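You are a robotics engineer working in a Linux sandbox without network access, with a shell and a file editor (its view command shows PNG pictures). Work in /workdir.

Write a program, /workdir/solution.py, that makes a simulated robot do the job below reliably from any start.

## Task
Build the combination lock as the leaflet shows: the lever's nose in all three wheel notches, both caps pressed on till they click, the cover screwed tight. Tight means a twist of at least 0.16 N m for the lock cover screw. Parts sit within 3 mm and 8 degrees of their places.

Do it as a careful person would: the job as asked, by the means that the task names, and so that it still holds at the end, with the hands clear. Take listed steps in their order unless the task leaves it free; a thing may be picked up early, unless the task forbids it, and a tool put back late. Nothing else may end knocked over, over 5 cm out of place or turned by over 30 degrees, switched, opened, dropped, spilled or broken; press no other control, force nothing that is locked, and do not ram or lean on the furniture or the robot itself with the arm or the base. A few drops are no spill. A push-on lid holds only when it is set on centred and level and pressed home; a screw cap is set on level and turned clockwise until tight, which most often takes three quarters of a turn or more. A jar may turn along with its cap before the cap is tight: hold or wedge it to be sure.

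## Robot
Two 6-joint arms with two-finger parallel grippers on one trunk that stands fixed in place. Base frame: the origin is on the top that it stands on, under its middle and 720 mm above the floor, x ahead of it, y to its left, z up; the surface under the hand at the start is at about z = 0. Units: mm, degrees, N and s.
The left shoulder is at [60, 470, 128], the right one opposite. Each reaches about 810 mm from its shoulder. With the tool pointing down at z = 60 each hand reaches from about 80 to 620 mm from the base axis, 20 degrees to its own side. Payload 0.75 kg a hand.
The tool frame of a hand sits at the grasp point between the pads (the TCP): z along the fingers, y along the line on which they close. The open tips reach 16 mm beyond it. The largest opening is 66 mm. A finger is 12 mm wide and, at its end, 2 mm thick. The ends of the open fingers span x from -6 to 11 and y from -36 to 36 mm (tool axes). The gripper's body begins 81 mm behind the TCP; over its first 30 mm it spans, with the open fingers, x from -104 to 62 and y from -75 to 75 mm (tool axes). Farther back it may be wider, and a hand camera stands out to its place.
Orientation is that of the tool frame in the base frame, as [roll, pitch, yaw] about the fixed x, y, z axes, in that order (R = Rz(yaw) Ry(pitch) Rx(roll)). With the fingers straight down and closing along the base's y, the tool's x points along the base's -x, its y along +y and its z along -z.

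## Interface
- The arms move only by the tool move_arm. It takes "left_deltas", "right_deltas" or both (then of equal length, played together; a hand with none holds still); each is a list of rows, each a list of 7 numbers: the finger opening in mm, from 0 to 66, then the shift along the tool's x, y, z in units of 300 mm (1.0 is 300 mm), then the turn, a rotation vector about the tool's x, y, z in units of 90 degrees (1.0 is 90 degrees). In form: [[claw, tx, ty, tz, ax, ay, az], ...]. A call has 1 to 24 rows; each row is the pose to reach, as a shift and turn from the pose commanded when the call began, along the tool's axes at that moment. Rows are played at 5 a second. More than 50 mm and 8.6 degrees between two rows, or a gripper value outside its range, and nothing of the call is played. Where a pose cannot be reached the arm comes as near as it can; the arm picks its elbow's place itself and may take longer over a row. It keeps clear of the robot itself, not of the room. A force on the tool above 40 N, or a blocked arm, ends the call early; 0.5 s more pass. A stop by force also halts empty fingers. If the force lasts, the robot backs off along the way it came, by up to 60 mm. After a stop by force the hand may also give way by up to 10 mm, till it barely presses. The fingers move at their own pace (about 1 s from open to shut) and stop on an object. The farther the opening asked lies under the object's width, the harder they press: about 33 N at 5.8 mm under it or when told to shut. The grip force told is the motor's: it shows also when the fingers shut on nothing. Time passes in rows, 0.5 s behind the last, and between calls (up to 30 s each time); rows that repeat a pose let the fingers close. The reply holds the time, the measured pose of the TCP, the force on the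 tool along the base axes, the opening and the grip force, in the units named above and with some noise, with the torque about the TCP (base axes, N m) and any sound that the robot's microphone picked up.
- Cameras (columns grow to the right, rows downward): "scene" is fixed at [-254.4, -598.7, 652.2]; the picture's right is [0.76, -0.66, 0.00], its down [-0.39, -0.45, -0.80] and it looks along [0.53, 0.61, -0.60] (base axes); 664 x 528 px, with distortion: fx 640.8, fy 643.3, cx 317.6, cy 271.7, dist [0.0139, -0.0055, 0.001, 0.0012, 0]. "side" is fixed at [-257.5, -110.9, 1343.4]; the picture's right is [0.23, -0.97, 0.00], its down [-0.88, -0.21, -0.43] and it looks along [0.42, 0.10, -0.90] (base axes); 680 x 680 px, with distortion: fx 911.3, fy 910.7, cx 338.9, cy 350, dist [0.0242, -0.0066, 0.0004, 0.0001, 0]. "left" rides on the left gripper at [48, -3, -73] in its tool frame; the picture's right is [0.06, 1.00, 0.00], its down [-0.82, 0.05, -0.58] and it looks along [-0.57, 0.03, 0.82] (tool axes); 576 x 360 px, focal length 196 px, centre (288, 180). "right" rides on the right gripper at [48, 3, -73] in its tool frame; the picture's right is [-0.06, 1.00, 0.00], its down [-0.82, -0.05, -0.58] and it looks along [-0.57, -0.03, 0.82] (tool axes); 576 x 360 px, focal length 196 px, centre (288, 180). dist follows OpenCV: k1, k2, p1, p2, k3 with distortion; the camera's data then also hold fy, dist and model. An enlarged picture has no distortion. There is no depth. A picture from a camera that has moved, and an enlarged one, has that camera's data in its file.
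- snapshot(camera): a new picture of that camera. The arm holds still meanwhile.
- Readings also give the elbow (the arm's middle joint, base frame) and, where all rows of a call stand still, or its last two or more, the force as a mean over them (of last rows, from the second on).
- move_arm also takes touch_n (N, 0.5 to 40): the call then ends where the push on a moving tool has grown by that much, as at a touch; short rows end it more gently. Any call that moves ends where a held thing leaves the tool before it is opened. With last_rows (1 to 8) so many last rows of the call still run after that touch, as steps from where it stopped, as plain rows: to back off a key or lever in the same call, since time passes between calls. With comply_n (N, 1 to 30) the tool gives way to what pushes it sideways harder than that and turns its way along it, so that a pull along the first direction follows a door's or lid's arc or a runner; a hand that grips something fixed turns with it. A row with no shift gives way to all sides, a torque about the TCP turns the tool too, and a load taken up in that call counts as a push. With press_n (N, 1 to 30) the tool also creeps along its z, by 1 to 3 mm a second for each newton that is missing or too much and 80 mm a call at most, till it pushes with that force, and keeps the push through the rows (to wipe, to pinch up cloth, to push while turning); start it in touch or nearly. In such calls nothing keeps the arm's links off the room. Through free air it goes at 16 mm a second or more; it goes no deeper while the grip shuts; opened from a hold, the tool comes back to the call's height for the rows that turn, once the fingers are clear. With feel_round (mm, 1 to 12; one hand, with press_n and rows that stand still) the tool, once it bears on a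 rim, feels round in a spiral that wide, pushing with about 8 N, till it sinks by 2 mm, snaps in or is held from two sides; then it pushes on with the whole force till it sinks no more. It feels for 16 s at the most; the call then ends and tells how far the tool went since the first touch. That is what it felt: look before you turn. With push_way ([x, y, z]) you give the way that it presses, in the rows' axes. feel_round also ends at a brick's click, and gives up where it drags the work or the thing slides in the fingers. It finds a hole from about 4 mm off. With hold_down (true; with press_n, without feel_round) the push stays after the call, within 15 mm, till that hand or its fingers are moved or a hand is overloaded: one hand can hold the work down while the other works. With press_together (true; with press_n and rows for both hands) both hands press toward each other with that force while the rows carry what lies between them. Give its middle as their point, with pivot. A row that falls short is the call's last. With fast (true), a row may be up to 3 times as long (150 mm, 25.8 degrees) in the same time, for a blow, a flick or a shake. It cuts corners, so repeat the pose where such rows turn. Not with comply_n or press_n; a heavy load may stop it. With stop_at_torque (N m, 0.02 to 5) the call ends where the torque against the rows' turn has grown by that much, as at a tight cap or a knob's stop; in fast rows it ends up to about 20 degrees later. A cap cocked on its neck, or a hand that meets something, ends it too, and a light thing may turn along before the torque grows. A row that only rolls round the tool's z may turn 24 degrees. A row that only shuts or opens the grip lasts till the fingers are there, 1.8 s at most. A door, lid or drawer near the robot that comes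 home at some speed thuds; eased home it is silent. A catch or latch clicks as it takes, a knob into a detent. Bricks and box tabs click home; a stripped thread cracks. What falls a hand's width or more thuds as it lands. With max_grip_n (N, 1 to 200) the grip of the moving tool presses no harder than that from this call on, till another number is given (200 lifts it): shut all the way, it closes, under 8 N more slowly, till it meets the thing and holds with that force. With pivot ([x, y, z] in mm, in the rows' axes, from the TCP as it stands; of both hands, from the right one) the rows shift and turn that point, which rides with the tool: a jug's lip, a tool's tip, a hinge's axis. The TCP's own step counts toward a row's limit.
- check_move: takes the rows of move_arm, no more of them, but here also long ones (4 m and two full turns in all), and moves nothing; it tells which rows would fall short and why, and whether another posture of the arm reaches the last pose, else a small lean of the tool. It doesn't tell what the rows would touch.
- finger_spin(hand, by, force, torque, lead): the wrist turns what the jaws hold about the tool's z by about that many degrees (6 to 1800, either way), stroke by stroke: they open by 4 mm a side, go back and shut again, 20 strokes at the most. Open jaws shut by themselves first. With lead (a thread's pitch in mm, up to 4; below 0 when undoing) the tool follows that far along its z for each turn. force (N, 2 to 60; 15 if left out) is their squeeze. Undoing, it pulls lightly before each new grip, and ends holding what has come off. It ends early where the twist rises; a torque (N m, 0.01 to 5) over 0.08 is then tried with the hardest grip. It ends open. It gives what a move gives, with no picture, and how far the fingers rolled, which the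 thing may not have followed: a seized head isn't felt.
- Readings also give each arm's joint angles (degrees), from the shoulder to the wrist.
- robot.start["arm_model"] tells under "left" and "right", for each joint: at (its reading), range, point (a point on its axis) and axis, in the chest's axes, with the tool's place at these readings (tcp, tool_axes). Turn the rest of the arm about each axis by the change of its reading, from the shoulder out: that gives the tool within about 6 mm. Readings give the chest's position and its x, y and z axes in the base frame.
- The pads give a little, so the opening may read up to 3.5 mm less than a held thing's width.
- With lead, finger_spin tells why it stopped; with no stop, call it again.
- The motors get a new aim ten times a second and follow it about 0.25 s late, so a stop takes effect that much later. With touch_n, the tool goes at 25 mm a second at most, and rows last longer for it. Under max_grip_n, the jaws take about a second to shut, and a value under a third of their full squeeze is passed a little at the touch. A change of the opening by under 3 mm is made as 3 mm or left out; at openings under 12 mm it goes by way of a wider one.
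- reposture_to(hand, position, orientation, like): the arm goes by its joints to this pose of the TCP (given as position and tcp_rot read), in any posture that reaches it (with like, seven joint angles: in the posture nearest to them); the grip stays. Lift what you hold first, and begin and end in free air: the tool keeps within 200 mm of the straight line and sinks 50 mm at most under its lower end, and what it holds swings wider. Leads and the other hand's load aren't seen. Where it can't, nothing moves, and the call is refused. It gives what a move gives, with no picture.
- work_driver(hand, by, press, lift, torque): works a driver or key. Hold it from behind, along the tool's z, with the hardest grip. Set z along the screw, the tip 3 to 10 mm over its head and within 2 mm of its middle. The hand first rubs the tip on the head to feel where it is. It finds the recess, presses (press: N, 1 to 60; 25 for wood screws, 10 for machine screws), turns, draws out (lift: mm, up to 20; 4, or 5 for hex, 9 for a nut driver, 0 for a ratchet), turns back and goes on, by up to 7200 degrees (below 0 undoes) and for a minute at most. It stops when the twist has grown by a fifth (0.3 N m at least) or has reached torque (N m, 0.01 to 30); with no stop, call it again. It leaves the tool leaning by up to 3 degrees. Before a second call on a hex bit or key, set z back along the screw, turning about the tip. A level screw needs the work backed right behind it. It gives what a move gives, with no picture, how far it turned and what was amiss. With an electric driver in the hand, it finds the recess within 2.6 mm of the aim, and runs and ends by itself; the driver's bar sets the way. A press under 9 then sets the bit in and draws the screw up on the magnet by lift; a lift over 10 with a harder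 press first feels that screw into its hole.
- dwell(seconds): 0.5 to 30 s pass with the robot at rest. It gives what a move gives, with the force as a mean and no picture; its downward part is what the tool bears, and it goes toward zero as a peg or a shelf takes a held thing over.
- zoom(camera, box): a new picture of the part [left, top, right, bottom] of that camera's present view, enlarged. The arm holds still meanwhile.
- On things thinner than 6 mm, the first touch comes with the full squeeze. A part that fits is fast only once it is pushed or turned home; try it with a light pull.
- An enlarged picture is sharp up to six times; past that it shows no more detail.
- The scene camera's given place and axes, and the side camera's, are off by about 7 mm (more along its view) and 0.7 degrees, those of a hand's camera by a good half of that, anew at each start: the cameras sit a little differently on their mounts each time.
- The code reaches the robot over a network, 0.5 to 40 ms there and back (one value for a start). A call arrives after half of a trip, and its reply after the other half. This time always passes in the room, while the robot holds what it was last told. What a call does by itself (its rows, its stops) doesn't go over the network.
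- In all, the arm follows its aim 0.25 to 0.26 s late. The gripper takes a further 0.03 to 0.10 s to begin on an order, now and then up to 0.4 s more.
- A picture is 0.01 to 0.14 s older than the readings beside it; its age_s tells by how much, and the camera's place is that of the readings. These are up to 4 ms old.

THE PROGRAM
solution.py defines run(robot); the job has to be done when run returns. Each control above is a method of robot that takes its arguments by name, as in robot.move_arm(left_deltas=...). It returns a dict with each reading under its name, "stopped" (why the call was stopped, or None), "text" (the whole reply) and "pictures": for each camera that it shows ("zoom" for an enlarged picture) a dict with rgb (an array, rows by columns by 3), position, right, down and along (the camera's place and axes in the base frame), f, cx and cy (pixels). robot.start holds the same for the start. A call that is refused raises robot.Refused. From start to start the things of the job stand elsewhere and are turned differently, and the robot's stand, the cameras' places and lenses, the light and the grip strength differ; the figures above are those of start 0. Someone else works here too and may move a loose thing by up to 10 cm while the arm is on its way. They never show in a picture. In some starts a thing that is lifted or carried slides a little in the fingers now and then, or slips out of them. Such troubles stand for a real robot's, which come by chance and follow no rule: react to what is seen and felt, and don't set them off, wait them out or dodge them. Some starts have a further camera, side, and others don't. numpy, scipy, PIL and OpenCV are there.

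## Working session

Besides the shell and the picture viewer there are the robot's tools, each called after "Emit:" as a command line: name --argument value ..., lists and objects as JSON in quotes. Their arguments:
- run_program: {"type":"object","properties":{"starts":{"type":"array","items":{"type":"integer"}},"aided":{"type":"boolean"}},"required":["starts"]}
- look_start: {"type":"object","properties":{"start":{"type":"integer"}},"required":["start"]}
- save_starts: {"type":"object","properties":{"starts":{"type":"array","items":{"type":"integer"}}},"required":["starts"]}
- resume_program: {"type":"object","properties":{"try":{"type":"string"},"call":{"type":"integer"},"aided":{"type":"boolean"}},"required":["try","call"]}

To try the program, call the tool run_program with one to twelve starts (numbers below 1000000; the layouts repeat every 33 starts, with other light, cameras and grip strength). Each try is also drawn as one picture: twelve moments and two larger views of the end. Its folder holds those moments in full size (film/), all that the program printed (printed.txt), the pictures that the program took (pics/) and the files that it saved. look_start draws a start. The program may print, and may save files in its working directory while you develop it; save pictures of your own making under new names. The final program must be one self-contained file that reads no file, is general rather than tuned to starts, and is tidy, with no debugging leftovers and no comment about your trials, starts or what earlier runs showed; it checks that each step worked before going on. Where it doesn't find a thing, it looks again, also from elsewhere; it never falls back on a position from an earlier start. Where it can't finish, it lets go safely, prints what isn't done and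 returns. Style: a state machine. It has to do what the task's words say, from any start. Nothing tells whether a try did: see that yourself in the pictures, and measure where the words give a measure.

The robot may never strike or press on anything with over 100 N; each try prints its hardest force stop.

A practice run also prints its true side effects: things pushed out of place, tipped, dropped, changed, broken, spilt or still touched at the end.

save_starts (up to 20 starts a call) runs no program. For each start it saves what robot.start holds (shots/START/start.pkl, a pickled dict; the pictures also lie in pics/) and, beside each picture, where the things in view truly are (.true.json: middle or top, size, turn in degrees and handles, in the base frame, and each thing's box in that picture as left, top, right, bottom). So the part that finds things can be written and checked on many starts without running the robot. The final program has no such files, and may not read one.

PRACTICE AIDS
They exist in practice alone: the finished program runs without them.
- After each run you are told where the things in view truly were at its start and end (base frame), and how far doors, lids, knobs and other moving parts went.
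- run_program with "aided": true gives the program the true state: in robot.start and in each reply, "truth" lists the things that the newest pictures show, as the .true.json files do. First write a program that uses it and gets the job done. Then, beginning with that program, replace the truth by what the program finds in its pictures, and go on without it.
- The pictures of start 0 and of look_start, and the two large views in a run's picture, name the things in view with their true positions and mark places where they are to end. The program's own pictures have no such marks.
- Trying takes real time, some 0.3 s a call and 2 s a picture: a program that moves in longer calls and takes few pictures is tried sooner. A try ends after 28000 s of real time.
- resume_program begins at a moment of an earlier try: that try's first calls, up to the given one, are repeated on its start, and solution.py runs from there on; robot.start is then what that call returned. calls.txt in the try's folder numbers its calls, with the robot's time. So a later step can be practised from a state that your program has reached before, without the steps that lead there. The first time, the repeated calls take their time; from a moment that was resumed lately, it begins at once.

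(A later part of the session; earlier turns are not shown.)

```bash
cd /workdir && cat src/50_parts.py src/60_space.py
```

```text
# ---------------------------------------------------------------- the lock and its parts
# The lock's frame stands on the bench under the main post, its x axis towards the bolt's end.

PILLARS, THIN_PIN, BOLT_PIN, LEVER_PIN = ((76, -31), (-34, 32)), (36, 31), (72, 0), (46.5, 0)


def base_shape():
    shape = Shape(2.5).box((-73, 117), (-60, 60), (0, 22.6), 1.8).box((-43.6, 87), (-42.1, 42.1), (22, 28), 0.7)
    shape.lathe((11, 29), (11, 34)).lathe((6, 34), (6, 74.8), (4.5, 76.3))
    shape.lathe((3, 29), (3, 54.3), (2, 55.3), at=THIN_PIN).lathe((3.5, 29), (3.5, 40.2), (2.5, 41.2), at=BOLT_PIN)
    for place in PILLARS:
        shape.lathe((6.9, 29), (6.9, 81.8), at=place).ring(3, 81.8, place)
    return shape.box((58, 84), (12.5, 17.5), (29, 34.8), 1).box((58, 84), (-17.5, -12.5), (29, 34.8), 1)


def notched(shape):
    return shape.lines((26.6, 4.5, 5), (19, 4.5, 5), (19, -4.5, 5), (26.6, -4.5, 5))


def cap_shape(radius, bore):
    return Shape(0.8).lathe((radius, 0), (radius, 10.6), (radius - 1.2, 12.3)).ring(radius, 7.6).ring(bore, 0)


def bolt_shape():
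    shape = Shape(1.5).box((-15.5, 28.5), (-12, 12), (0, 17.5), 1).box((-36.3, -15), (-12, 12), (0, 4.5), 1)
    return shape.lathe((3.5, 4.5), (3.5, 35.3), (2.5, 36.3), at=(-25.5, 0)).ring(4.8, 17.5)


def lever_shape():
    shape = Shape(1.0).box((-8.9, 8.9), (-8.9, 8.9), (0, 23), 1).box((8, 26), (-3, 3), (0, 23), 1)
    return shape.ring(4.2, 23).ring(4.2, 0)


def cover_shape():
    shape = Shape(3.0).box((-69, 69), (-46, 46), (0, 62), 2).lathe((14.1, 62), (14.1, 78)).ring(3.5, 78)
    for x, y in PILLARS:
        shape.ring(3.4, 62, (x - 22, y))
    return shape


def driver_shape():
    """The screwdriver, standing on its tip."""
    shape = Shape(2.0).lathe((0.8, 0), (2.3, 5), (2.3, 99.5), smooth=True).ring(2.3, 12.7).ring(2.3, 99.5)
    shape.lathe((8.5, 99.5), (12.7, 102.5), (13.7, 107.5), (12.6, 118.5), (12.9, 124.3), smooth=True).ring(12.9, 124.3)
    handle = (12.9, 124.3), (16, 142.5), (16.4, 162.5), (16.9, 185.2), (16.3, 192.5), (14.7, 198.7), (4, 202.2)
    return shape.lathe(*handle, smooth=True).ring(16.9, 185.2)


BASE, BOLT, LEVER, COVER, DRIVER = base_shape(), bolt_shape(), lever_shape(), cover_shape(), driver_shape()
WHEEL = notched(Shape(1.5).lathe((27, 0), (27, 5), gap=9.6).ring(14.2, 5).ring(6.45, 5))
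NOTCH = notched(Shape(0.7))
NOTCH.solids = WHEEL.solids
TRAY = Shape(6.0).box((-113.6, 113.6), (-85, 85), (0, 9.6))
BOARD = Shape(5.0).box((-82, 82), (-90, 90), (0, 9.8)).box((45, 71), (-90, 0), (9.8, 16), 1)
BOARD.lathe((2.5, 9.8), (2.5, 18), at=(57.3, 60))
PEG = Shape(5.0).lathe((10, 0), (10, 18)).lathe((5, 18), (5, 25))
LEAFLET = Shape(200.0)
for slab in range(10):
    LEAFLET.box((16 * slab - 8, 300), (-232, 232), (0, 26 * (slab + 1)))
POST_CAP, LEVER_CAP = cap_shape(10.5, 6.5), cap_shape(8.0, 4.0)
SPACER = Shape(1.0).lathe((12.4, 0), (12.4, 4)).ring(7.0, 4)
DISC = Shape(1.2).lathe((17.6, 0), (17.6, 5.5), (17, 6)).ring(6.6, 6)
SPRING = Shape(0.8).lathe((6.05, 0), (6.05, 16)).ring(3.6, 16).ring(3.6, 0)
PLUNGER = Shape(0.8).lathe((6.8, 0), (6.8, 18.7), (4, 21.8)).ring(6.8, 11.2).ring(3.5, 0)
SCREW = Shape(0.6).lathe((2, -12), (3, -10.5), (3, 0)).lathe((5.5, 0), (5.5, 3), (4.3, 4.1))


def grips(point, width, depths, turns=(0, 180), tilts=range(-180, 180, 5), across=(PAD_MIDDLE,), skews=(0,)):
    """Tool poses that pinch a part at `point`, the tips `depths` beyond it; with their widths and costs."""
    turn, tilt, skew, depth, x = grid(turns, tilts, skews, depths, across)
    poses = shift(*point) @ rot(Z, turn) @ rot(Y, tilt) @ DOWN @ rot(Z, skew) @ shift(-x, 0, depth - FINGER_TIP)
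    costs = 0.25 * (max(depths) - depth) + 0.1 * abs(x - PAD_MIDDLE) + 2 * (skew != 0)
    return poses, np.full(len(poses), width), costs


def round_grips(shape, height, depths):
    """Grips across a small round part, and from end to end for moving it while it lies."""
    return [grips((0, 0, height), shape.breadth, depths, (0,)),
            grips(shape.middle, 2 * shape.middle[Z], (3,), (0,), (-90, 90), skews=(90,))]


class Kind:
    """A kind of part: its shape, the turns that leave it the same, how it can lie and be held."""

    def __init__(self, shape, holds=(), rests=(0,), round_=True, reversible=False, topples=()):
        self.shape, self.round = shape, round_
        self.topples = [self.grounded(rot(Y, turn)) for turn in topples]    # let go like this, it falls on its side
        if holds:
            self.grips, self.widths, self.costs = (np.concatenate(column) for column in zip(*holds))
        self.spins = rot(Z, np.arange(0.0, 360, 15 if round_ else 360))
        if reversible:
            self.spins = np.vstack([self.spins, shape.flip @ self.spins])
        self.rests = [self.grounded(turn if np.ndim(turn) else rot(Y, turn)) for turn in rests]

    def grounded(self, turn):
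        """The pose with this turn whose middle is over the origin and that touches the plane z = 0."""
        centred = shift(*-apply(turn, self.shape.middle)) @ turn
        return shift(z=-apply(centred, self.shape.corners)[:, Z].min()) @ centred

    def attitudes(self, step, more=()):
        """Its rests, turned about the vertical in steps."""
        return [rot(Z, turn) @ rest for rest in (*self.rests, *more)
                for turn in np.arange(0, 360, 360 if self.round and abs(rest[Z, Z]) > 0.999 else step)]

    def leans(self, pose):
        """Whether it lies otherwise than it would on a level floor."""
        return angle_between((np.array(self.rests)[:, None] @ self.spins)[..., Z, :3], pose[Z, :3]).min() > 5


RIM_TURNS = [turn for turn in range(0, 360, 10) if 25 < (turn + 90) % 180 < 155]
wheel = Kind(WHEEL, [grips((0, 0, 2.5), 54, (7.5, 4.5, 1.9), RIM_TURNS, (-20, -10, 0, 10, 20))], round_=False)
spacer = Kind(SPACER, [grips((0, 0, 2), 24.8, (7, 4, 1.5), (0,), (-20, -10, 0, 10, 20))], reversible=True)
disc = Kind(DISC, [grips((0, 0, 3), 35.2, (7.5, 4.5, 2.4), (0,), (-20, -10, 0, 10, 20))])
post_cap = Kind(POST_CAP, round_grips(POST_CAP, 6.5, (4.5, 2.5)), (0, 90, 180))
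lever_cap = Kind(LEVER_CAP, round_grips(LEVER_CAP, 6.5, (4.5, 2.5)), (0, 90, 180))
spring = Kind(SPRING, round_grips(SPRING, 9, (6.5, 4, 2)), (0, 90), reversible=True)
plunger = Kind(PLUNGER, round_grips(PLUNGER, 11, (7, 4, 2)), (0, 90, 180))
screw = Kind(SCREW, [grips((0, 0, 1.5), 11, (3.5, 2.5), (0,), across=(2, PAD_MIDDLE, 5.5)),
                     grips((0, 0, 1), 11.5, (3,), (0,), (-76, 76), skews=(-25, 25)),
                     grips((0, 0, -4), 15.5, (2.4,), (0,), (-76, 76), skews=(-65, 65, 90)),
                     grips((0, 0, -6), 6, (1.5,), (0,), (-150, -135, 135, 150, 180))], (76, 180), topples=(105, 118))
bolt = Kind(BOLT, [*(grips((x, 0, 12), 24, (4,)) for x in (0, 10, 16, 22)),
                   grips((-0.2, 0, 13), 57.5, (3,), (90, 270), range(-60, 61, 5))],
            (0, rot(X, 90), rot(X, -90), 90, 199), round_=False)
lever = Kind(LEVER, [grips((0, 0, 13), 17.8, (7, 3)), grips((8.5, 0, 11.5), 35, (3,), (90, 270))],
             (0, rot(X, 90), -90), round_=False, reversible=True)
cover = Kind(COVER, [grips((0, 0, 70), 28.2, (6,), range(0, 360, 15), (-10, 0, 10))], round_=False)
driver = Kind(DRIVER, [grips((0, 0, 112), 27, (9, 6), (0,), (-116, -104, 104, 116))], (87,))
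AXIAL_GRIP, HANDLE_WIDTH = shift(z=141) @ DOWN @ shift(x=-1), 32.0
base, tray, board = (Kind(shape, round_=False) for shape in (BASE, TRAY, BOARD))

# Colours as logarithms of red over green, blue over green and green, all relative to the bench top.
BRASS, STEEL, COPPER, BRONZE = (0.29, -0.8, 0.4), (0.08, -0.02, 1.0), (0.69, -0.57, -0.2), (0.24, -0.42, -0.25)
RED, BLUE, LIME, GREEN = (1.1, -0.15, -0.4), (-0.35, 0.54, 0.05), (-0.52, -0.54, 0.2), (-0.2, -0.26, -0.04)
BLACK, WOOD = (0.07, 0.02, -0.64), (0.34, -0.4, 0.2)


@dataclass(eq=False)
class Part:
    name: str
    kind: Kind
    colour: tuple
    seat: np.ndarray = None     # its place in the lock's frame
    mouth: float = 0.0          # the height at which it first meets what it goes onto
    drop: float = 0.0           # how far above the seat it may be let go
    pose: np.ndarray = None
    leads: list = field(default_factory=list)   # spots where it may lie
    fitted: bool = False

    @property
    def shape(self):
        return self.kind.shape

    @property
    def middle(self):
        return apply(self.pose, self.shape.middle)

    @property
    def target(self):
        return shift(z=self.drop) @ self.seat

    @property
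    def entry(self):
        return self.mouth - self.seat[Z, 3]


def leaflet():
    """The parts in the order in which they go in."""
    parts = []
    for level, (metal, colour) in enumerate((('brass', BRASS), ('steel', STEEL), ('copper', COPPER))):
        parts += [Part(f'{metal} wheel', wheel, colour, shift(z=34 + 9 * level), 76.3, 3),
                  Part(f'spacer {level + 1}', spacer, LIME, shift(z=39 + 9 * level), 76.3, 8)]
    return parts + [
        Part('drive disc', disc, BLACK, shift(z=61), 76.3, 3),
        Part('post cap', post_cap, RED, shift(z=68.5), 76.3),
        Part('bolt', bolt, STEEL, shift(*BOLT_PIN, 29), 41.2),
        Part('lever', lever, BRASS, shift(*LEVER_PIN, 33.5) @ rot(Z, 180), 65.5),
        Part('lever cap', lever_cap, BLUE, shift(*LEVER_PIN, 57.7), 65.5),
        Part('spring', spring, STEEL, shift(*THIN_PIN, 29), 55.3, 10),
        Part('plunger', plunger, BRASS, shift(*THIN_PIN, 45), 55.3),
        Part('cover', cover, GREEN, shift(22, 0, 23), 82),
        *[Part(f'screw {k + 1}', screw, STEEL, shift(*place, 85), 97, 6) for k, place in enumerate(PILLARS)]]


# ---------------------------------------------------------------- free space and planning in it

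CELL, MAP_CORNER, MAP_SHAPE = 1.5, np.array([-150.0, -570.0]), (560, 880)
LEVELS = np.r_[0:30:2, 30:102:3, 102:200:12, 230, 600]
HOVER, MOVE_COST = 45.0, 3.0
BEST_UPWARD = np.array([0.12, 0, -1])   # in tool axes: a slight lean puts the camera more nearly overhead


def map_cells(points):
    cells = np.clip(np.rint((points[..., :2] - MAP_CORNER) / CELL), 0, np.subtract(MAP_SHAPE, 1)).astype(int)
    return cells[..., 0], cells[..., 1]


def draw_solids(things):
    """A height map of (shape, pose) pairs."""
    height = np.zeros(MAP_SHAPE, np.float32)
    solids = [apply(pose, solid) for shape, pose in things for solid in shape.solids]
    for solid in sorted(solids, key=lambda corners: corners[:, Z].max()):
        outline = cv2.convexHull(np.rint(16 * (solid[:, 1::-1] - MAP_CORNER[::-1]) / CELL).astype(np.int32))
        cv2.fillConvexPoly(height, outline, float(solid[:, Z].max()), shift=4)
    return height


def reshaped(mask, operation, deep, wide):
    """A mask on the map, opened, closed or grown with an oval of this size."""
    oval = cv2.getStructuringElement(cv2.MORPH_ELLIPSE, (int(wide / CELL) | 1, int(deep / CELL) | 1))
    return cv2.morphologyEx(mask.astype(np.uint8), operation, oval)


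def footprints(things, grow):
    return reshaped(draw_solids(things) > 0, cv2.MORPH_DILATE, 2 * grow + 1, 2 * grow + 1)


def robot_body():
    """The room that the robot keeps free round its mast and shoulders."""
    shape = Shape(50.0)
    for radius, top in ((56, 70), (38, 110), (20, 590)):
        shape.lathe((radius, 0), (radius, top))
    for side, (radius, top) in product((-1, 1), ((118, 80), (88, 130), (50, 190))):
        shape.lathe((radius, 0), (radius, top), at=(60, 470 * side))
    return shape, np.eye(4)


def lattice(near, far, counts):
    """Points that fill the block between two four-cornered sections."""
    u, v, w = (t[:, None] for t in grid(*[np.linspace(0, 1, count) for count in counts]))
    a, b, c, d = near[:, None] * (1 - w) + far[:, None] * w
    return (a * (1 - u) + b * u) * (1 - v) + (d * (1 - u) + c * u) * v


@lru_cache(maxsize=None)
def hand_points(opening):
    blocks = []
    for side in (-1, 1):
        tip, knuckle, root, _ = finger_corners(opening, side)
        blocks += [lattice(tip, knuckle, (4, 2, 10)), lattice(knuckle, root, (5, 3, 4))]
    for spans in HOUSING:
        blocks.append(np.transpose(grid(*[np.linspace(a, b, int((b - a) / 22) + 2) for a, b in spans])))
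    return np.vstack(blocks)


class Space:
    """Where things stand, as heights and as the room to the side at each level."""

    def __init__(self, obstacles, things):
        self.height = np.maximum(obstacles, draw_solids([robot_body(), *things]))
        self.shunned = []   # tool poses near which something went wrong
        self.rooms = np.array([(4 * CELL * np.minimum(cv2.distanceTransform(
            (self.height <= level).astype(np.uint8), cv2.DIST_L2, 5), 42)).astype(np.uint8) for level in LEVELS])

    def room(self, points, below=0.0):
        """How far points, lowered by `below`, are from the nearest thing beside them."""
        cells, z = map_cells(points), points[..., Z] - below
        level = np.minimum(np.searchsorted(LEVELS, z), len(LEVELS) - 1)
        return np.where(z >= self.height[cells], self.rooms[level, *cells] / 4, 0)

    def crowding(self, tools, points, margin=0.0):
        """0 where points that ride with the tool have ample room, up to 1 where little; inf where they hit."""
        back = np.maximum(FINGER_TIP - points[:, Z], 0)
        spare = self.room(apply(tools, points), 0.3 + 0.05 * back + margin) - (0.5 + 0.05 * back + margin)
        tight = (1 - spare / (4 + 0.08 * back)).max(-1, initial=0)
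        return np.where(tight < 1, tight ** 2, np.inf)

    def posture_cost(self, arm, tools):
        """How awkward tool poses are for an arm; inf where it cannot take them."""
        joints = np.nan_to_num(arm.inverse(tools), nan=999)
        slack = np.minimum(joints - JOINT_LOW, JOINT_HIGH - joints)
        cost = (2 * np.clip(1 - slack / 30, 0, 1) ** 2 + (joints * [0, 0, 0, 1 / 120, 0, 1 / 250]) ** 2).sum(-1)
        elbow_room = self.room(arm.frames(joints)[0][..., :3, 3])
        return np.where((slack > 0).all(-1) & (elbow_room > 40), cost, np.inf)

    def hand_cost(self, arm, tools, openings):
        """The cost of bringing an open hand down to each of some tool poses."""
        cost = np.maximum(self.posture_cost(arm, tools), self.posture_cost(arm, shift(z=HOVER + 15) @ tools))
        for opening in set(openings):
            rows = np.flatnonzero((openings == opening) & np.isfinite(cost))
            for chunk in np.array_split(rows, len(rows) // 500 + 1):
                cost[chunk] += 4 * self.crowding(tools[chunk], hand_points(opening))
        for pose in self.shunned:
            probes = apply(tools, 20 * np.eye(3)) - apply(pose, 20 * np.eye(3))
            cost += 2 * np.exp(-(probes ** 2).sum((1, 2)) / 300)
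        return cost

    def clearings(self, count, keep_off):
        """Level, open spots between the arms where a part can be set down."""
        x, y = grid(np.arange(90, 400, 10), np.arange(-160, 260, 10))
        cells = map_cells(np.c_[x, y])
        spots = np.c_[x, y, self.height[cells]]
        level = (ndimage.minimum_filter(self.height, 41)[cells] > spots[:, Z] - 1) & (spots[:, Z] < 15)
        level &= footprints(keep_off, 25)[cells] == 0
        room = np.minimum(self.room(spots, -2), 60) + 0.5 * self.room(spots, -40)
        worth = np.where(level & (self.room(spots, -2) > 28), room - 0.3 * norm(spots[:, :2] - (130, 10), axis=1), -1e9)
        chosen = []
        while len(chosen) < count and worth.max() > -1e9:
            chosen.append(spots[worth.argmax()])
            worth[norm(spots - chosen[-1], axis=1) < 50] = -1e9
        return chosen

    def bears(self, shape, pose):
        """Whether a thing has a level floor under it and some room round it."""
        points = apply(pose, shape.skin)
        points[:, Z] = points[:, Z].min() + 2
        return np.ptp(self.height[map_cells(points)]) < 1 and self.room(points).min() > 8

    def stations(self, kind, keep_off):
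        """Poses in which a part can be let go over a clearing."""
        poses = [shift(*spot + 1.5 * UP) @ rest for spot in self.clearings(4, keep_off)
                 for rest in kind.attitudes(30, kind.topples)]
        return [pose for pose in poses if self.bears(kind.shape, pose)]

    def vantages(self, arm, point):
        """Tool poses from which the hand's camera sees a point from near by and from up to three sides."""
        tools, way, slant = camera_poses(arm, point, 180)
        cost = self.hand_cost(arm, tools, np.full(len(tools), WIDE_OPEN)) + abs(slant - 25) / 8
        chosen = []
        while len(chosen) < 3 and np.isfinite(cost.min()):
            best = cost.argmin()
            chosen.append(tools[best])
            cost[abs(wrap(way - way[best])) < 80] = np.inf
        return chosen

    def route(self, arm, T, points, heights):
        """Waypoints to a pose, at the first of some heights that keeps the points of hand and load clear."""
        goal = arm.inverse(T)
        ends = arm.forward(np.array([arm.aim, goal]))
        probes = np.vstack([np.zeros(3), points[points[:, Z] > -10][::12]])
        middle = arm.inverse(shift(300, -150 * arm.sign, 220) @ DOWN)
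        for margin, via, height in product((14, 4), ([], [middle]), heights):
            first, last = (raised(arm, end, height) for end in ends)
            path = np.array([arm.aim, first, *via, last, goal])
            if np.isnan(path).any():
                continue
            tools = arm.forward(arm.between(path, 15))
            away = norm((apply(tools, probes)[:, None] - apply(ends, probes))[..., :2], axis=-1).max(2).min(1)
            tools, margins = tools[away > 6], np.minimum(margin, 0.4 * (away[away > 6, None] - 6))
            if np.isfinite(self.crowding(tools, points, margins) + self.posture_cost(arm, tools)).all():
                return path[1:]
        raise Trouble('there is no clear way')


def camera_poses(arm, point, distance):
    """Tool poses that show a point above the fingers, with the side and the slant from which each looks."""
    yaw, way, slant = grid(np.arange(0, 360, 15), np.arange(0, 360, 30), (8, 18, 28))
    looks = rot(Z, way) @ rot(Y, slant) @ rot(Z, yaw - way) @ DOWN @ shift(z=-distance) @ rot(Y, 10)
    return shift(*point) @ looks @ shift(*-arm.mount[:3, 3]), way, slant


def raised(arm, T, height):
    """Joints for a pose lifted to at least `height`, drawn in if the arm is too short."""
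    if T[Z, 3] >= height:
        return arm.inverse(T)
    T = shift(z=height - T[Z, 3]) @ T
    wrist = apply(T, (0, 0, -HAND_LENGTH)) - arm.shoulder
    excess = max(norm(wrist[:2]) - np.sqrt(595 ** 2 - wrist[Z] ** 2), 0)
    return arm.inverse(shift(*-excess * unit(wrist[:2])) @ T)


def jaw_opening(width):
    return np.minimum(np.ceil(width + 10), WIDE_OPEN)


@dataclass
class Move:
    """One pick and place: the part's pose at both ends and the tool's pose on the part."""
    arm: Arm
    start: np.ndarray
    goal: np.ndarray
    grip: np.ndarray
    width: float
    final: bool = False
    cost: float = 0.0


def grip_costs(space, arm, kind, poses, tilt_scale):
    """For each pose of a part and each grip the least cost, and the spin of the part that gives it."""
    turned = poses[:, None] @ kind.spins
    upward = np.einsum('psi,gij->psgj', turned[..., Z, :3], kind.grips[:, :3, :3])
    tilt, roll = angle_between(upward, -UP), 90 - angle_between(upward, np.eye(3)[Y])
    least_roll = abs(roll).min((1, 2), keepdims=True)
    pose, spin, grip = index = np.nonzero((tilt < 58) & (abs(roll) < least_roll + 8))
    cost = np.full(tilt.shape, np.inf)
    cost[index] = (space.hand_cost(arm, turned[pose, spin] @ kind.grips[grip], jaw_opening(kind.widths[grip]))
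                   + (angle_between(upward[index], BEST_UPWARD) / tilt_scale) ** 2 + (roll[index] / 15) ** 2
                   + kind.costs[grip])
    return cost.min(1), cost.argmin(1)


def plan_retreat(space, move, kind, stations):
    """Where to set down a part that is in hand: on a clearing, else where it came from."""
    poses = np.array([move.start, *(station @ spin for station in stations for spin in kind.spins)])
    tools = poses @ move.grip
    cost = (angle_between(tools[:, :3, Z], -UP) / 35) ** 2
    rows = np.flatnonzero((cost < 2.7) & (abs(tools[:, Z, Y]) < 0.3))
    cost = cost[rows] + space.hand_cost(move.arm, tools[rows], np.full(len(rows), jaw_opening(move.width)))
    cost[rows == 0] += 4 * MOVE_COST
    return poses[rows[cost.argmin()]] if np.isfinite(cost).any() else move.start


def plan_move(space, arms, finishers, kind, pose, seat, stations):
    """The first move of the cheapest chain that takes a part to its seat, by way of `stations` if need be.

    A part that leans on something is better set down level first.
    """
    poses = np.array([pose, *stations, seat])
    tables = []
    for arm in arms:
        loose, seated = grip_costs(space, arm, kind, poses[:-1], 35), grip_costs(space, arm, kind, poses[-1:], 14)
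        tables.append([np.vstack(pair) for pair in zip(loose, seated)])
    cost, spin = map(np.array, zip(*tables))
    cost[[arm not in finishers for arm in arms], -1] = np.inf
    to_go = np.r_[np.full(len(poses) - 1, np.inf), 0]
    fees = MOVE_COST * np.array([1 + 3 * kind.leans(station) for station in stations])
    for _ in range(4):
        onward = cost + to_go[:, None]
        to_go[1:-1] = fees + (cost + onward.min(1, keepdims=True)).min((0, 2))[1:-1]
    onward[:, -1] += 4 * MOVE_COST * kind.leans(pose)
    total = MOVE_COST + cost[:, :1] + onward
    a, goal, g = np.unravel_index(total.argmin(), total.shape)
    return Move(arms[a], poses[0] @ kind.spins[spin[a, 0, g]], poses[goal] @ kind.spins[spin[a, goal, g]],
                kind.grips[g], kind.widths[g], goal == len(poses) - 1, total[a, goal, g])
```

```bash
cd /workdir && for s in 1 8 9 16 19 20 22; do echo "--- $s"; grep -E "stroke|== run_down|left the tool|TROUBLE|SEATED screw|SEATED.*screw" runs/028_start$s/notes.txt | cut -c1-170 | head -40; done | head -150
```

```text
--- 1
[322] TROUBLE look_closer Trouble('the lever is not to be seen')
[649] == run_down screw 1 call 649 t 1117.7 real 1699 cpu 161
[654] SEATED screw 1 [-0.15  0.24  3.38 -0.81 -0.33 -0.01] [0.73, 0.75, 0.75]
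[658]   stroke 9.6 [-0.27, 0.14, 0.18] [0.36 0.15 0.06]
[662]   stroke 9.5 [0.18, 0.16, 0.16] [ 0.68 -1.83  0.06]
[666]   stroke 9.5 [0.01, -0.04, 0.18] [ 0.45 -0.68  0.15]
[670]   stroke 9.5 [0.08, -0.03, 0.19] [ 0.39 -1.2  -0.02]
[674]   stroke 9.5 [0.14, 0.05, 0.14] [ 0.64 -2.45  0.07]
[678]   stroke 9.5 [0.11, -0.05, 0.15] [ 0.54 -1.01  0.23]
[682]   stroke 9.5 [0.0, 0.18, 0.13] [ 0.68 -1.53  0.26]
[686]   stroke 9.6 [-0.19, 0.11, 0.17] [ 0.26 -0.05  0.16]
[691] SEATED screw 1 [-0.24  0.03 -0.49  0.07 -0.46  0.  ] [0.75, 0.76, 0.44]
[735] == run_down screw 2 call 735 t 1310.7 real 2116 cpu 182
[740] SEATED screw 2 [ 0.05 -1.11  4.98  1.23 -0.13  0.  ] [0.45, 0.69, 0.68]
[744]   stroke 9.6 [-0.06, -0.07, 0.17] [-1.25 -0.85 -0.32]
[748]   stroke 9.6 [0.02, -0.01, 0.17] [-1.35 -0.95 -0.22]
[752]   stroke 9.6 [0.06, 0.06, 0.15] [-0.93 -1.23 -0.31]
[756]   stroke 9.5 [0.09, 0.12, 0.18] [ 0.05 -1.46 -0.23]
[760]   stroke 9.6 [-0.06, -0.12, 0.16] [-1.68 -1.05 -0.3 ]
[764]   stroke 9.6 [0.09, 0.02, 0.15] [-0.27 -1.43 -0.23]
[768]   stroke 9.6 [-0.04, -0.02, 0.15] [-1.1  -1.13 -0.22]
[772]   >> move_arm stopped in row 16 (left hand): the held thing left the tool; the commanded pose is now the measured one
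[772] TROUBLE run_down Trouble('the wrist was stopped')
[776] SEATED screw 2 [ 1.15 -0.32  1.23  0.89  1.33 -0.02] [0.45, 0.68, 0.5]
--- 8
[521] == run_down screw 1 call 521 t 886.9 real 1463 cpu 127
[526] SEATED screw 1 [-0.44  0.56  5.34 -0.83 -0.78  0.  ] [0.5, 0.75, 0.75]
[529]   stroke 9.6 [0.06, -0.07, 0.16] [-0.23  0.91 -0.08]
[533]   stroke 9.6 [0.16, -0.14, 0.21] [ 0.07 -0.63 -0.02]
[537]   stroke 9.6 [0.05, -0.09, 0.15] [-0.23  0.78 -0.19]
[541]   stroke 9.6 [0.23, -0.03, 0.14] [-0.34  1.64  0.03]
[545]   stroke 9.6 [0.14, -0.07, 0.15] [-0.24  1.34 -0.07]
[549]   stroke 9.6 [0.13, -0.01, 0.11] [-0.23  1.31  0.12]
[553]   stroke 9.6 [0.13, -0.16, 0.16] [-0.04 -0.31 -0.11]
[557]   stroke 9.6 [0.13, -0.06, 0.21] [-0.21  1.21 -0.18]
[562] SEATED screw 1 [ 0.65 -0.2  -1.08  0.16  0.8  -0.  ] [0.75, 0.77, 0.42]
[596] == run_down screw 2 call 596 t 1061.9 real 1859 cpu 146
[602] SEATED screw 2 [ 0.61 -0.12  3.62  0.1   0.72  0.  ] [0.69, 0.7, 0.71]
[605]   stroke 9.6 [-0.13, 0.0, 0.19] [-0.09 -0.84  0.14]
[609]   stroke 9.6 [0.07, 0.12, 0.16] [ 0.58 -1.27  0.21]
[613]   stroke 9.6 [-0.06, -0.03, 0.18] [ 0.14 -0.74  0.22]
[617]   stroke 9.9 [-0.06, 0.05, 0.15] [-0.77 -0.6   0.24]
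[621]   stroke 9.6 [-0.09, 0.07, 0.15] [ 0.68 -1.37  0.01]
[625]   stroke 9.6 [-0.05, 0.03, 0.16] [ 0.23 -1.08  0.13]
[629]   stroke 9.6 [-0.07, -0.04, 0.19] [-0.33 -0.7   0.02]
[633]   stroke 9.6 [-0.02, 0.06, 0.19] [ 0.24 -1.07  0.13]
[638] SEATED screw 2 [ 0.71 -0.03 -0.17  0.22  0.69 -0.  ] [0.69, 0.73, 0.22]
--- 9
[540] == run_down screw 1 call 540 t 914.3 real 1574 cpu 163
[545] SEATED screw 1 [-0.53  0.87  5.14 -1.39 -0.84 -0.01] [0.61, 0.7, 0.71]
[551]   stroke 9.6 [-0.13, 0.04, 0.17] [-0.75  1.77  1.08]
[555]   stroke 9.6 [0.14, -0.03, 0.13] [-0.53 -0.46  1.14]
[559]   stroke 9.6 [0.15, -0.02, 0.15] [-0.63  0.22  1.06]
[563]   stroke 9.6 [0.0, 0.07, 0.19] [-0.52  0.16  1.06]
[567]   stroke 9.6 [0.11, -0.01, 0.21] [-1.07  1.35  0.96]
[571]   stroke 9.6 [0.13, -0.09, 0.15] [-0.83  1.88  1.21]
[575]   stroke 9.6 [0.09, -0.13, 0.17] [-1.12  2.12  1.23]
[579]   stroke 9.6 [0.02, -0.03, 0.24] [-0.87  1.52  0.96]
[584] SEATED screw 1 [-0.37  0.78 -0.95 -1.59 -0.4  -0.02] [0.72, 0.72, 0.14]
[612] == run_down screw 2 call 612 t 1077.5 real 1955 cpu 174
[618] SEATED screw 2 [-0.11 -0.12  4.34  0.14 -0.23 -0.  ] [0.71, 0.72, 0.72]
[621]   stroke 9.6 [0.01, 0.01, 0.18] [ 0.61 -0.62 -0.06]
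[625]   stroke 9.6 [0.2, -0.08, 0.12] [ 2.2  -1.14 -0.05]
[629]   stroke 9.6 [0.18, -0.05, 0.14] [ 3.14 -1.63 -0.02]
[633]   stroke 9.6 [0.19, 0.01, 0.13] [ 2.09 -1.27  0.06]
[637]   stroke 9.6 [0.18, -0.01, 0.1] [ 1.87 -1.    0.04]
[641]   stroke 9.6 [0.18, -0.09, 0.14] [ 2.1  -1.24  0.05]
[645]   stroke 9.6 [-0.08, 0.0, 0.15] [ 3.02 -1.5   0.07]
[649]   >> move_arm stopped in row 14 (left hand): the held thing left the tool; the commanded pose is now the measured one
[649] TROUBLE run_down Trouble('the wrist was stopped')
[653] SEATED screw 2 [ 0.24  1.06  0.48 -1.17  0.64 -0.01] [0.69, 0.67, 0.41]
--- 16
[322] TROUBLE look_closer Trouble('the lever cap is not to be seen')
[558] == run_down screw 1 call 558 t 1041.4 real 1573 cpu 158
[563] SEATED screw 1 [-0.7   0.22  6.55 -0.06 -1.31 -0.02] [0.51, 0.72, 0.71]
[568]   stroke 9.6 [0.23, -0.03, 0.15] [ 2.56 -0.33  0.86]
[572]   stroke 9.6 [-0.01, -0.1, 0.2] [-0.41  1.12  0.62]
[576]   stroke 9.6 [-0.08, 0.05, 0.2] [0.63 0.48 0.74]
[580]   stroke 9.6 [-0.01, 0.08, 0.2] [-0.6   1.38  0.52]
[584]   stroke 9.6 [0.0, 0.02, 0.19] [0.38 0.72 0.62]
[588]   stroke 9.6 [-0.04, -0.09, 0.08] [-0.2   1.03  0.52]
[592]   stroke 9.6 [-0.1, -0.06, 0.15] [0.19 1.12 0.82]
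[596]   stroke 9.6 [0.11, 0.21, 0.14] [-0.51  1.02  0.42]
[601] SEATED screw 1 [-0.68 -0.09  1.47  0.34 -1.24  0.01] [0.76, 0.74, 0.7]
[635] == run_down screw 2 call 635 t 1239.9 real 2020 cpu 188
[640] SEATED screw 2 [-0.25  0.02  5.75 -0.03 -0.53  0.  ] [0.49, 0.71, 0.7]
[644]   stroke 9.6 [-0.04, -0.02, 0.18] [ 0.27 -0.24  0.59]
[648]   stroke 9.6 [0.03, 0.0, 0.22] [-1.69  0.08  0.67]
[652]   stroke 9.6 [-0.03, -0.04, 0.22] [-0.62 -0.3   0.6 ]
[656]   stroke 9.6 [-0.1, -0.09, 0.19] [-1.64  0.04  0.49]
[660]   stroke 9.6 [0.0, 0.09, 0.14] [-1.69 -0.22  0.47]
[664]   stroke 9.6 [0.06, -0.06, 0.17] [ 0.41 -0.21  0.4 ]
[668]   stroke 9.6 [-0.09, -0.01, 0.19] [-0.38 -0.19  0.61]
[672]   stroke 9.6 [0.01, -0.03, 0.22] [-0.45 -0.31  0.68]
[677] SEATED screw 2 [-0.36 -0.36  0.87  0.47 -0.82  0.01] [0.71, 0.69, 0.63]
[895] TROUBLE aim_driver Trouble('too many tries to aim the screwdriver')
[911] TROUBLE put_back Trouble('the second hand did not get hold of the screwdriver')
[1257] TROUBLE aim_driver Trouble('too many tries to aim the screwdriver')
--- 19
[499] == run_down screw 1 call 499 t 915.8 real 1497 cpu 171
[504] SEATED screw 1 [ 0.09 -0.35  7.45  1.02 -0.14  0.  ] [0.42, 0.71, 0.71]
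[510]   stroke 9.6 [-0.01, -0.14, 0.21] [ 0.64 -0.24  0.69]
[514]   >> move_arm stopped in row 6 (left hand): the held thing left the tool; the commanded pose is now the measured one
[514] TROUBLE run_down Trouble('the wrist was stopped')
[518] SEATED screw 1 [-0.17 -1.37  5.27  1.55 -0.6  -0.  ] [0.53, 0.73, 0.73]
[518] == run_down screw 1 call 518 t 954.4 real 1567 cpu 172
[523] SEATED screw 1 [-0.07 -0.53  6.51  1.23 -0.32  0.  ] [0.48, 0.71, 0.7]
[529]   stroke 9.6 [0.08, -0.13, 0.15] [0.78 0.18 0.49]
[533]   stroke 9.6 [0.01, -0.02, 0.2] [-0.58  1.32  0.52]
[537]   stroke 9.6 [0.1, -0.11, 0.17] [0.97 0.24 0.78]
[541]   stroke 9.6 [-0.06, -0.04, 0.16] [0.09 0.71 0.6 ]
[545]   stroke 9.6 [0.0, 0.09, 0.15] [0.58 0.38 0.49]
[549]   stroke 9.6 [0.18, -0.08, 0.14] [0.5  0.23 0.62]
[553]   stroke 9.6 [-0.11, -0.03, 0.17] [0.72 0.02 0.62]
[557]   >> move_arm stopped in row 6 (left hand): the held thing left the tool; the commanded pose is now the measured one
[557] TROUBLE run_down Trouble('the wrist was stopped')
[705] == run_down screw 1 call 705 t 1337.2 real 2247 cpu 244
[710] SEATED screw 1 [-0.06 -0.07  1.25 -0.05 -0.09 -0.  ] [0.4, 0.41, 0.33]
[716]   stroke 0.0 [0.21, -0.02, 0.07] [-9.45  5.63  0.94]
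[720]   >> move_arm stopped in row 10 (right hand): the held thing left the tool; the commanded pose is now the measured one
[720] TROUBLE run_down Trouble('the wrist was stopped')
[724] SEATED screw 1 [-0.6   0.46  0.9  -0.83 -0.61  0.01] [0.73, 0.72, 0.69]
[757] TROUBLE plan Trouble('no grip leads the screw 2 to its place')
--- 20
[471] == run_down screw 1 call 471 t 859.8 real 1339 cpu 105
[476] SEATED screw 1 [-0.85  0.74  4.96 -0.95 -1.13 -0.01] [0.55, 0.76, 0.78]
[482]   stroke 9.4 [0.21, -0.11, 0.16] [-0.41  0.91 -0.04]
[486]   stroke 9.8 [0.14, -0.03, 0.16] [-0.42  1.01  0.06]
[490]   stroke 9.4 [0.03, -0.04, 0.11] [-0.56  2.8   0.11]
[494]   stroke 9.8 [0.06, -0.15, 0.16] [-0.56  2.2   0.11]
[498]   stroke 9.4 [0.07, -0.04, 0.15] [-0.31  0.71 -0.04]
[502]   stroke 9.8 [0.13, -0.11, 0.14] [-0.21  0.81  0.16]
[506]   stroke 9.4 [0.07, -0.01, 0.11] [-0.84  2.68 -0.1 ]
[510]   >> move_arm stopped in row 14 (right hand): the held thing left the tool; the commanded pose is now the measured one
[510] TROUBLE run_down Trouble('the wrist was stopped')
[514] SEATED screw 1 [ 0.75  0.32  1.5  -0.4   1.4  -0.02] [0.68, 0.67, 0.63]
[550] TROUBLE look_closer Trouble('the screw 2 is not to be seen')
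[678] == run_down screw 2 call 678 t 1321.4 real 2035 cpu 189
[684] SEATED screw 2 [-0.03  0.2   2.81 -0.31 -0.12  0.  ] [0.67, 0.68, 0.67]
[688]   stroke 9.4 [-0.06, -0.01, 0.17] [-0.35 -0.57 -0.35]
[692]   stroke 9.8 [0.08, 0.07, 0.16] [ 1.64 -1.5  -0.55]
[696]   stroke 9.8 [-0.09, -0.07, 0.13] [-0.17 -0.66 -0.55]
[700]   stroke 9.8 [-0.02, -0.02, 0.15] [ 0.85 -1.02 -0.34]
[704]   stroke 9.8 [-0.03, -0.03, 0.11] [ 1.4  -1.33 -0.44]
[708]   stroke 9.8 [-0.05, 0.02, 0.15] [ 0.23 -0.86 -0.55]
[712]   stroke 9.8 [-0.15, -0.11, 0.11] [ 0.45 -1.09 -0.55]
[716]   >> move_arm stopped in row 16 (left hand): the held thing left the tool; the commanded pose is now the measured one
[716] TROUBLE run_down Trouble('the wrist was stopped')
[720] SEATED screw 2 [ 0.56  1.35 -1.49 -1.74  1.48  0.04] [0.65, 0.67, 0.28]
```

```bash
cd /workdir && cat > /tmp/a1.py <<'E'
from dev.ctx import *
for run, calls in (('028_start1',[772]),('028_start9',[649]),('028_start19',[514,557,720]),('028_start20',[510,716])):
    R=Run(run)
    for c in calls:
        print(run,c)
        for i in range(c-2,c+4):
            n,kw,r=R.L[i]
            if n!='move_arm': print('  ',i,n); continue
            side='left' if 'left_deltas' in kw else 'right'
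            print('  ',i,side,len(kw[side+'_deltas']),kw[side+'_deltas'][0][0],'t',r['t'],r[side+'_position'],'w',r[side+'_grip_width'],'gf',r[side+'_grip_force'],'F',r[side+'_wrist_force'],'j6',r[side+'_joint angles'][-1],r['stopped'])
E
./py -W ignore /tmp/a1.py; grep -n "" runs/028_start19/notes.txt | sed -n '/\[499\] == run_down/,$p' | cut -c1-220 | grep -v "land\|fit " | head -90
```

```text
028_start1 772
   770 left 16 21.0 t 1396.8 [310.6, 102.7, 99.5] w 20.6 gf 0.2 F [2.1, -1.8, 3.5] j6 146.5 None
   771 left 2 0.0 t 1398.1 [310.1, 102.5, 99.5] w 9.7 gf 33.1 F [0.5, -0.2, 4.0] j6 147.3 None
   772 left 16 0.0 t 1402.5 [317.6, 104.9, 99.9] w 0.0 gf 25.9 F [2.2, -3.2, 0.8] j6 -151.2 stopped in row 16 (left hand): the held thing left the tool; the commanded pose is now the measured one
   773 left 2 21.0 t 1403.8 [321.1, 108.6, 99.9] w 20.9 gf 0.1 F [1.1, 0.0, 0.4] j6 -151.2 None
   774 left 5 21.0 t 1405.3 [319.9, 107.2, 143.0] w 21.0 gf 0.0 F [2.8, -1.7, -1.8] j6 -151.2 None
   775 zoom
028_start9 649
   647 left 16 21.0 t 1168.9 [312.7, 108.9, 99.5] w 20.8 gf 0.6 F [3.0, -2.0, 6.9] j6 150.8 None
   648 left 2 0.0 t 1170.0 [311.8, 108.1, 99.3] w 9.6 gf 33.5 F [2.5, -1.5, 7.6] j6 151.3 None
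   649 left 16 0.0 t 1173.5 [317.4, 114.6, 99.7] w 0.0 gf 25.4 F [1.7, -1.0, 1.0] j6 -90.8 stopped in row 14 (left hand): the held thing left the tool; the commanded pose is now the measured one
   650 left 2 21.0 t 1174.7 [317.4, 113.8, 99.7] w 21.1 gf 0.1 F [1.7, -2.1, 0.0] j6 -90.8 None
   651 left 5 21.0 t 1176.2 [317.3, 114.7, 141.2] w 21.1 gf 0.1 F [0.4, -1.4, -4.6] j6 -91.0 None
   652 zoom
028_start19 514
   512 left 16 21.0 t 948.7 [239.4, -5.4, 104.6] w 20.4 gf 0.1 F [-1.5, 1.7, 6.5] j6 146.6 None
   513 left 2 0.0 t 949.8 [243.9, -6.0, 104.6] w 9.2 gf 33.1 F [-0.1, -0.7, 2.7] j6 147.3 None
   514 left 16 0.0 t 951.8 [233.3, -3.4, 104.5] w 0.0 gf 25.8 F [-0.4, 3.3, -0.4] j6 54.2 stopped in row 6 (left hand): the held thing left the tool; the commanded pose is now the measured one
   515 left 2 21.0 t 952.9 [233.8, -2.2, 104.7] w 21.1 gf 0.0 F [-0.5, 3.3, -1.5] j6 54.2 None
   516 left 5 21.0 t 954.4 [233.9, -4.2, 149.0] w 21.1 gf 0.1 F [-0.2, 2.1, -4.2] j6 54.6 None
   517 zoom
028_start19 557
   555 left 16 21.0 t 1041.5 [243.2, -2.1, 104.3] w 21.1 gf 0.7 F [0.9, -0.4, 10.5] j6 147.4 None
   556 left 2 0.0 t 1042.7 [244.3, -2.1, 104.3] w 9.2 gf 33.0 F [-0.5, 2.6, 5.4] j6 147.9 None
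   557 left 16 0.0 t 1044.5 [236.2, -4.3, 104.5] w 0.0 gf 25.7 F [0.5, -0.6, 0.5] j6 56.7 stopped in row 6 (left hand): the held thing left the tool; the commanded pose is now the measured one
   558 left 2 21.0 t 1045.8 [235.5, -4.3, 104.7] w 21.1 gf 0.1 F [0.3, 3.0, -0.2] j6 57.0 None
   559 left 5 21.0 t 1047.3 [235.8, -4.3, 144.8] w 21.1 gf 0.2 F [0.7, -1.3, -4.0] j6 57.4 None
   560 left 4 21.0 t 1048.7 [235.8, -4.0, 177.7] w 21.1 gf 0.0 F [-5.5, 12.7, -3.7] j6 57.5 None
028_start19 720
   718 right 16 21.0 t 1375.2 [258.7, -14.4, 102.8] w 21.1 gf 0.1 F [2.2, 1.2, 5.0] j6 -153.2 None
   719 right 2 0.0 t 1376.5 [254.0, -12.2, 102.6] w 9.6 gf 33.4 F [2.1, 4.8, 8.1] j6 -153.6 None
   720 right 16 0.0 t 1379.4 [251.0, -20.3, 102.9] w 0.0 gf 25.6 F [-0.3, -1.2, 0.5] j6 24.2 stopped in row 10 (right hand): the held thing left the tool; the commanded pose is now the measured one
   721 right 2 21.0 t 1380.8 [258.4, -28.0, 103.5] w 20.0 gf 0.1 F [1.6, -3.8, 6.0] j6 24.1 None
   722 right 5 21.0 t 1382.3 [253.2, -21.7, 145.2] w 21.1 gf 0.0 F [0.1, 0.2, -4.9] j6 24.1 None
   723 zoom
028_start20 510
   508 right 16 21.0 t 952.9 [252.6, -11.6, 100.6] w 20.3 gf 0.1 F [3.4, 5.4, 6.8] j6 -148.4 None
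   509 right 2 0.0 t 954.1 [250.8, -10.6, 100.6] w 9.8 gf 33.0 F [1.0, 1.4, 4.8] j6 -148.6 None
   510 right 16 0.0 t 957.7 [243.5, -9.0, 100.6] w 0.0 gf 24.0 F [0.0, 1.2, 0.6] j6 102.3 stopped in row 14 (right hand): the held thing left the tool; the commanded pose is now the measured one
   511 right 2 21.0 t 959.1 [243.4, -9.4, 100.8] w 21.1 gf 0.0 F [0.0, -1.5, 0.8] j6 102.3 None
   512 right 5 21.0 t 960.6 [243.5, -9.0, 142.1] w 21.1 gf 0.1 F [1.0, -0.1, -3.7] j6 102.5 None
   513 zoom
028_start20 716
   714 left 16 21.0 t 1411.2 [309.4, 106.7, 99.8] w 20.7 gf 0.6 F [-0.7, 1.9, 2.5] j6 154.2 None
   715 left 2 0.0 t 1412.3 [311.0, 107.7, 99.7] w 9.8 gf 32.7 F [0.2, 1.8, 4.9] j6 154.7 None
   716 left 16 0.0 t 1416.2 [318.3, 110.9, 100.1] w 0.0 gf 26.2 F [-1.7, 2.9, -1.6] j6 -125.2 stopped in row 16 (left hand): the held thing left the tool; the commanded pose is now the measured one
   717 left 2 21.0 t 1417.6 [319.9, 113.4, 99.8] w 21.1 gf 0.1 F [-1.8, 2.9, -0.6] j6 -125.0 None
   718 left 5 21.0 t 1419.1 [319.8, 112.4, 142.1] w 21.1 gf 0.0 F [0.2, 1.2, -5.9] j6 -125.0 None
   719 zoom
601:[499] == run_down screw 1 call 499 t 915.8 real 1497 cpu 171
607:[504] SEATED screw 1 [ 0.09 -0.35  7.45  1.02 -0.14  0.  ] [0.42, 0.71, 0.71]
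612:[510]   stroke 9.6 [-0.01, -0.14, 0.21] [ 0.64 -0.24  0.69]
613:[514]   >> move_arm stopped in row 6 (left hand): the held thing left the tool; the commanded pose is now the measured one
614:[514] TROUBLE run_down Trouble('the wrist was stopped')
615:[514] == clear screw 1 call 514 t 951.8 real 1563 cpu 172
616:[516] == inspect screw 1 call 516 t 954.4 real 1566 cpu 172
621:[518] SEATED screw 1 [-0.17 -1.37  5.27  1.55 -0.6  -0.  ] [0.53, 0.73, 0.73]
622:[518] == run_down screw 1 call 518 t 954.4 real 1567 cpu 172
628:[523] SEATED screw 1 [-0.07 -0.53  6.51  1.23 -0.32  0.  ] [0.48, 0.71, 0.7]
633:[529]   stroke 9.6 [0.08, -0.13, 0.15] [0.78 0.18 0.49]
634:[533]   stroke 9.6 [0.01, -0.02, 0.2] [-0.58  1.32  0.52]
635:[537]   stroke 9.6 [0.1, -0.11, 0.17] [0.97 0.24 0.78]
636:[541]   stroke 9.6 [-0.06, -0.04, 0.16] [0.09 0.71 0.6 ]
637:[545]   stroke 9.6 [0.0, 0.09, 0.15] [0.58 0.38 0.49]
638:[549]   stroke 9.6 [0.18, -0.08, 0.14] [0.5  0.23 0.62]
639:[553]   stroke 9.6 [-0.11, -0.03, 0.17] [0.72 0.02 0.62]
640:[557]   >> move_arm stopped in row 6 (left hand): the held thing left the tool; the commanded pose is now the measured one
641:[557] TROUBLE run_down Trouble('the wrist was stopped')
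642:[557] == clear screw 1 call 557 t 1044.5 real 1838 cpu 173
643:[564] == survey screw 1 call 564 t 1054.3 real 1847 cpu 173
644:[564] RSS 415
645:[655] CAL 0.38258106879671155 [array([ 0.76,  0.17, -0.05, -4.21, -0.09,  1.13]), array([ 0.82,  0.01,  0.02, -0.15, -2.75,  0.24])]
646:[655] FOUND screw 1 [(498, -255, 0.3, 0.39), (504, -247, 0.28, 0.39), (552, -504, 0.15, 0.2), (288, -78, 0.14, 0.02), (204, 336, 0.13, 0.01), (177, 342, 0.11, 0.0), (279, -134, 0.1, 0.0), (235, -88, 0.1, 0.01), (322,
647:[655] FOUND screw 2 [(552, -504, 0.15, 0.2), (288, -78, 0.14, 0.02), (204, 336, 0.13, 0.01), (177, 342, 0.11, 0.0), (279, -134, 0.1, 0.0), (235, -88, 0.1, 0.01), (322, -79, 0.09, 0.06), (562, -509, 0.09, 0.21), (365,
648:[655] FOUND screw 2 [(253, -3, 0.5, 0.35), (308, -40, 0.45, 0.22), (281, -20, 0.44, 0.62)] [288.05 -18.18  27.47  49.98  63.86 -63.97]
649:[655] == choose screw 1 call 655 t 1214.9 real 2051 cpu 220
650:[655] RSS 439
651:[655] == plan screw 1 call 655 t 1214.9 real 2051 cpu 220
652:[655] PLAN screw 1 right 12.0 [131.92 -43.32   6.95] tilts [4, 4] [ 27.  37.  76.  -2.  71. -31.] [ 82.  26.  94.  -3.  63. -37.] pt [ 2.02  0.   12.56]
653:[655] == approach screw 1 call 655 t 1214.9 real 2062 cpu 231
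656:[658] AT screw 1 0.71 189
657:[658] == grasp screw 1 call 658 t 1249.5 real 2085 cpu 231
660:[661]   grip 9.6 33.0 miss [-0.04 -0.   -1.31]
661:[662] == set_down screw 1 call 662 t 1257.7 real 2094 cpu 231
665:[668] DOWN screw 1 0.66
666:[668] == choose screw 1 call 668 t 1268.6 real 2107 cpu 232
667:[668] RSS 500
668:[668] == plan screw 1 call 668 t 1268.6 real 2107 cpu 232
669:[668] PLAN screw 1 right 9.3 final tilts [46, 30] [  62.   19.  123.   76.   41. -123.] [55. 34. 70. 30. 81. 78.] pt [ 4.75  0.   13.6 ]
670:[668] == approach screw 1 call 668 t 1268.6 real 2117 cpu 242
673:[671] AT screw 1 0.66 144
674:[671] == grasp screw 1 call 671 t 1285.2 real 2131 cpu 243
677:[674]   grip 9.6 33.2 miss [ 2.12 -0.   -0.4 ]
678:[675] == align screw 1 call 675 t 1292.6 real 2138 cpu 243
684:[680]   HELD [-0.46 -0.03  0.22 -0.01  0.29 -0.08] [0.47, 0.48, 0.46]
685:[680] == enter screw 1 call 680 t 1301.8 real 2153 cpu 243
690:[685]   push 7.0 0 [-0.39  0.12  9.15] [2.9, -0.5, 16.8] 9.6
691:[685] == peck screw 1 call 685 t 1311.1 real 2177 cpu 243
696:[688]   HELD [-0.47 -0.03  0.25 -0.    0.24 -0.04] [0.45, 0.47, 0.45]
697:[688]   PECK [ 1.13 -0.64]
698:[688] == enter screw 1 call 688 t 1312.4 real 2182 cpu 243
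703:[693]   push 7.0 0 [ 2.54 -1.32  5.67] [2.7, -2.9, 17.0] 9.6
704:[693] == peck screw 1 call 693 t 1321.7 real 2208 cpu 243
709:[696]   HELD [ 0.12  0.03  0.34  0.03 -0.11  0.49] [0.44, 0.45, 0.46]
710:[696]   PECK [-1.12  0.65]
711:[696] == enter screw 1 call 696 t 1323.0 real 2214 cpu 244
716:[701]   push 7.0 0 [ 0.17 -0.77  2.7 ] [4.2, 2.6, 10.3] 9.6
717:[701] == push_in screw 1 call 701 t 1332.3 real 2236 cpu 244
718:[702]   push 4 0 [-0.1  -0.7   5.03] [3.8, 3.1, 13.0] 9.6
719:[705] == run_down screw 1 call 705 t 1337.2 real 2247 cpu 244
725:[710] SEATED screw 1 [-0.06 -0.07  1.25 -0.05 -0.09 -0.  ] [0.4, 0.41, 0.33]
730:[716]   stroke 0.0 [0.21, -0.02, 0.07] [-9.45  5.63  0.94]
731:[720]   >> move_arm stopped in row 10 (right hand): the held thing left the tool; the commanded pose is now the measured one
732:[720] TROUBLE run_down Trouble('the wrist was stopped')
733:[720] == clear screw 1 call 720 t 1379.4 real 2355 cpu 244
734:[722] == inspect screw 1 call 722 t 1382.3 real 2362 cpu 244
739:[724] SEATED screw 1 [-0.6   0.46  0.9  -0.83 -0.61  0.01] [0.73, 0.72, 0.69]
740:[724] == choose screw 1 call 724 t 1382.3 real 2363 cpu 245
741:[724] RSS 500
742:[724] == plan screw 2 call 724 t 1382.3 real 2363 cpu 245
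743:[724] == look_closer screw 2 call 724 t 1382.3 real 2391 cpu 272
744:[734] CLOSER screw 2 [287. -14.] 3 0.37 [291.32 -14.41  48.63 -61.56  64.08  71.53]
745:[734]     hue screw 2 [-0.   -0.07] 0.37
746:[734] == plan screw 2 call 734 t 1432.9 real 2449 cpu 290
747:[734] == look_closer screw 2 call 734 t 1432.9 real 2449 cpu 290
748:[742] CLOSER screw 2 [ 552. -504.] 3 0.19 [ 551.46 -499.6     5.03 -109.23    3.09  139.8 ]
749:[742]     hue screw 2 [ 0.04 -0.02] 0.19
750:[742] == plan screw 2 call 742 t 1472.6 real 2481 cpu 291
751:[742] == look_closer screw 2 call 742 t 1472.6 real 2481 cpu 291
752:[750] CLOSER screw 2 [ 562. -509.] 3 0.17 [ 553.75 -506.21    3.68   -0.   -179.99   -0.  ]
753:[750]     hue screw 2 [ 0.04 -0.02] 0.17
754:[750] == plan screw 2 call 750 t 1493.0 real 2500 cpu 292
755:[750] == look_closer screw 2 call 750 t 1493.0 real 2500 cpu 292
756:[757] CLOSER screw 2 [281. -20.] 3 0.45 [280.54 -22.53  44.82  86.37  98.52 -66.47]
757:[757]     hue screw 2 [-0.   -0.04] 0.45
758:[757] == plan screw 2 call 757 t 1511.8 real 2531 cpu 306
759:[757] TROUBLE plan Trouble('no grip leads the screw 2 to its place')
760:[757] == clear screw 2 call 757 t 1511.8 real 2560 cpu 335
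761:[762] == survey screw 2 call 762 t 1549.5 real 2588 cpu 335
```

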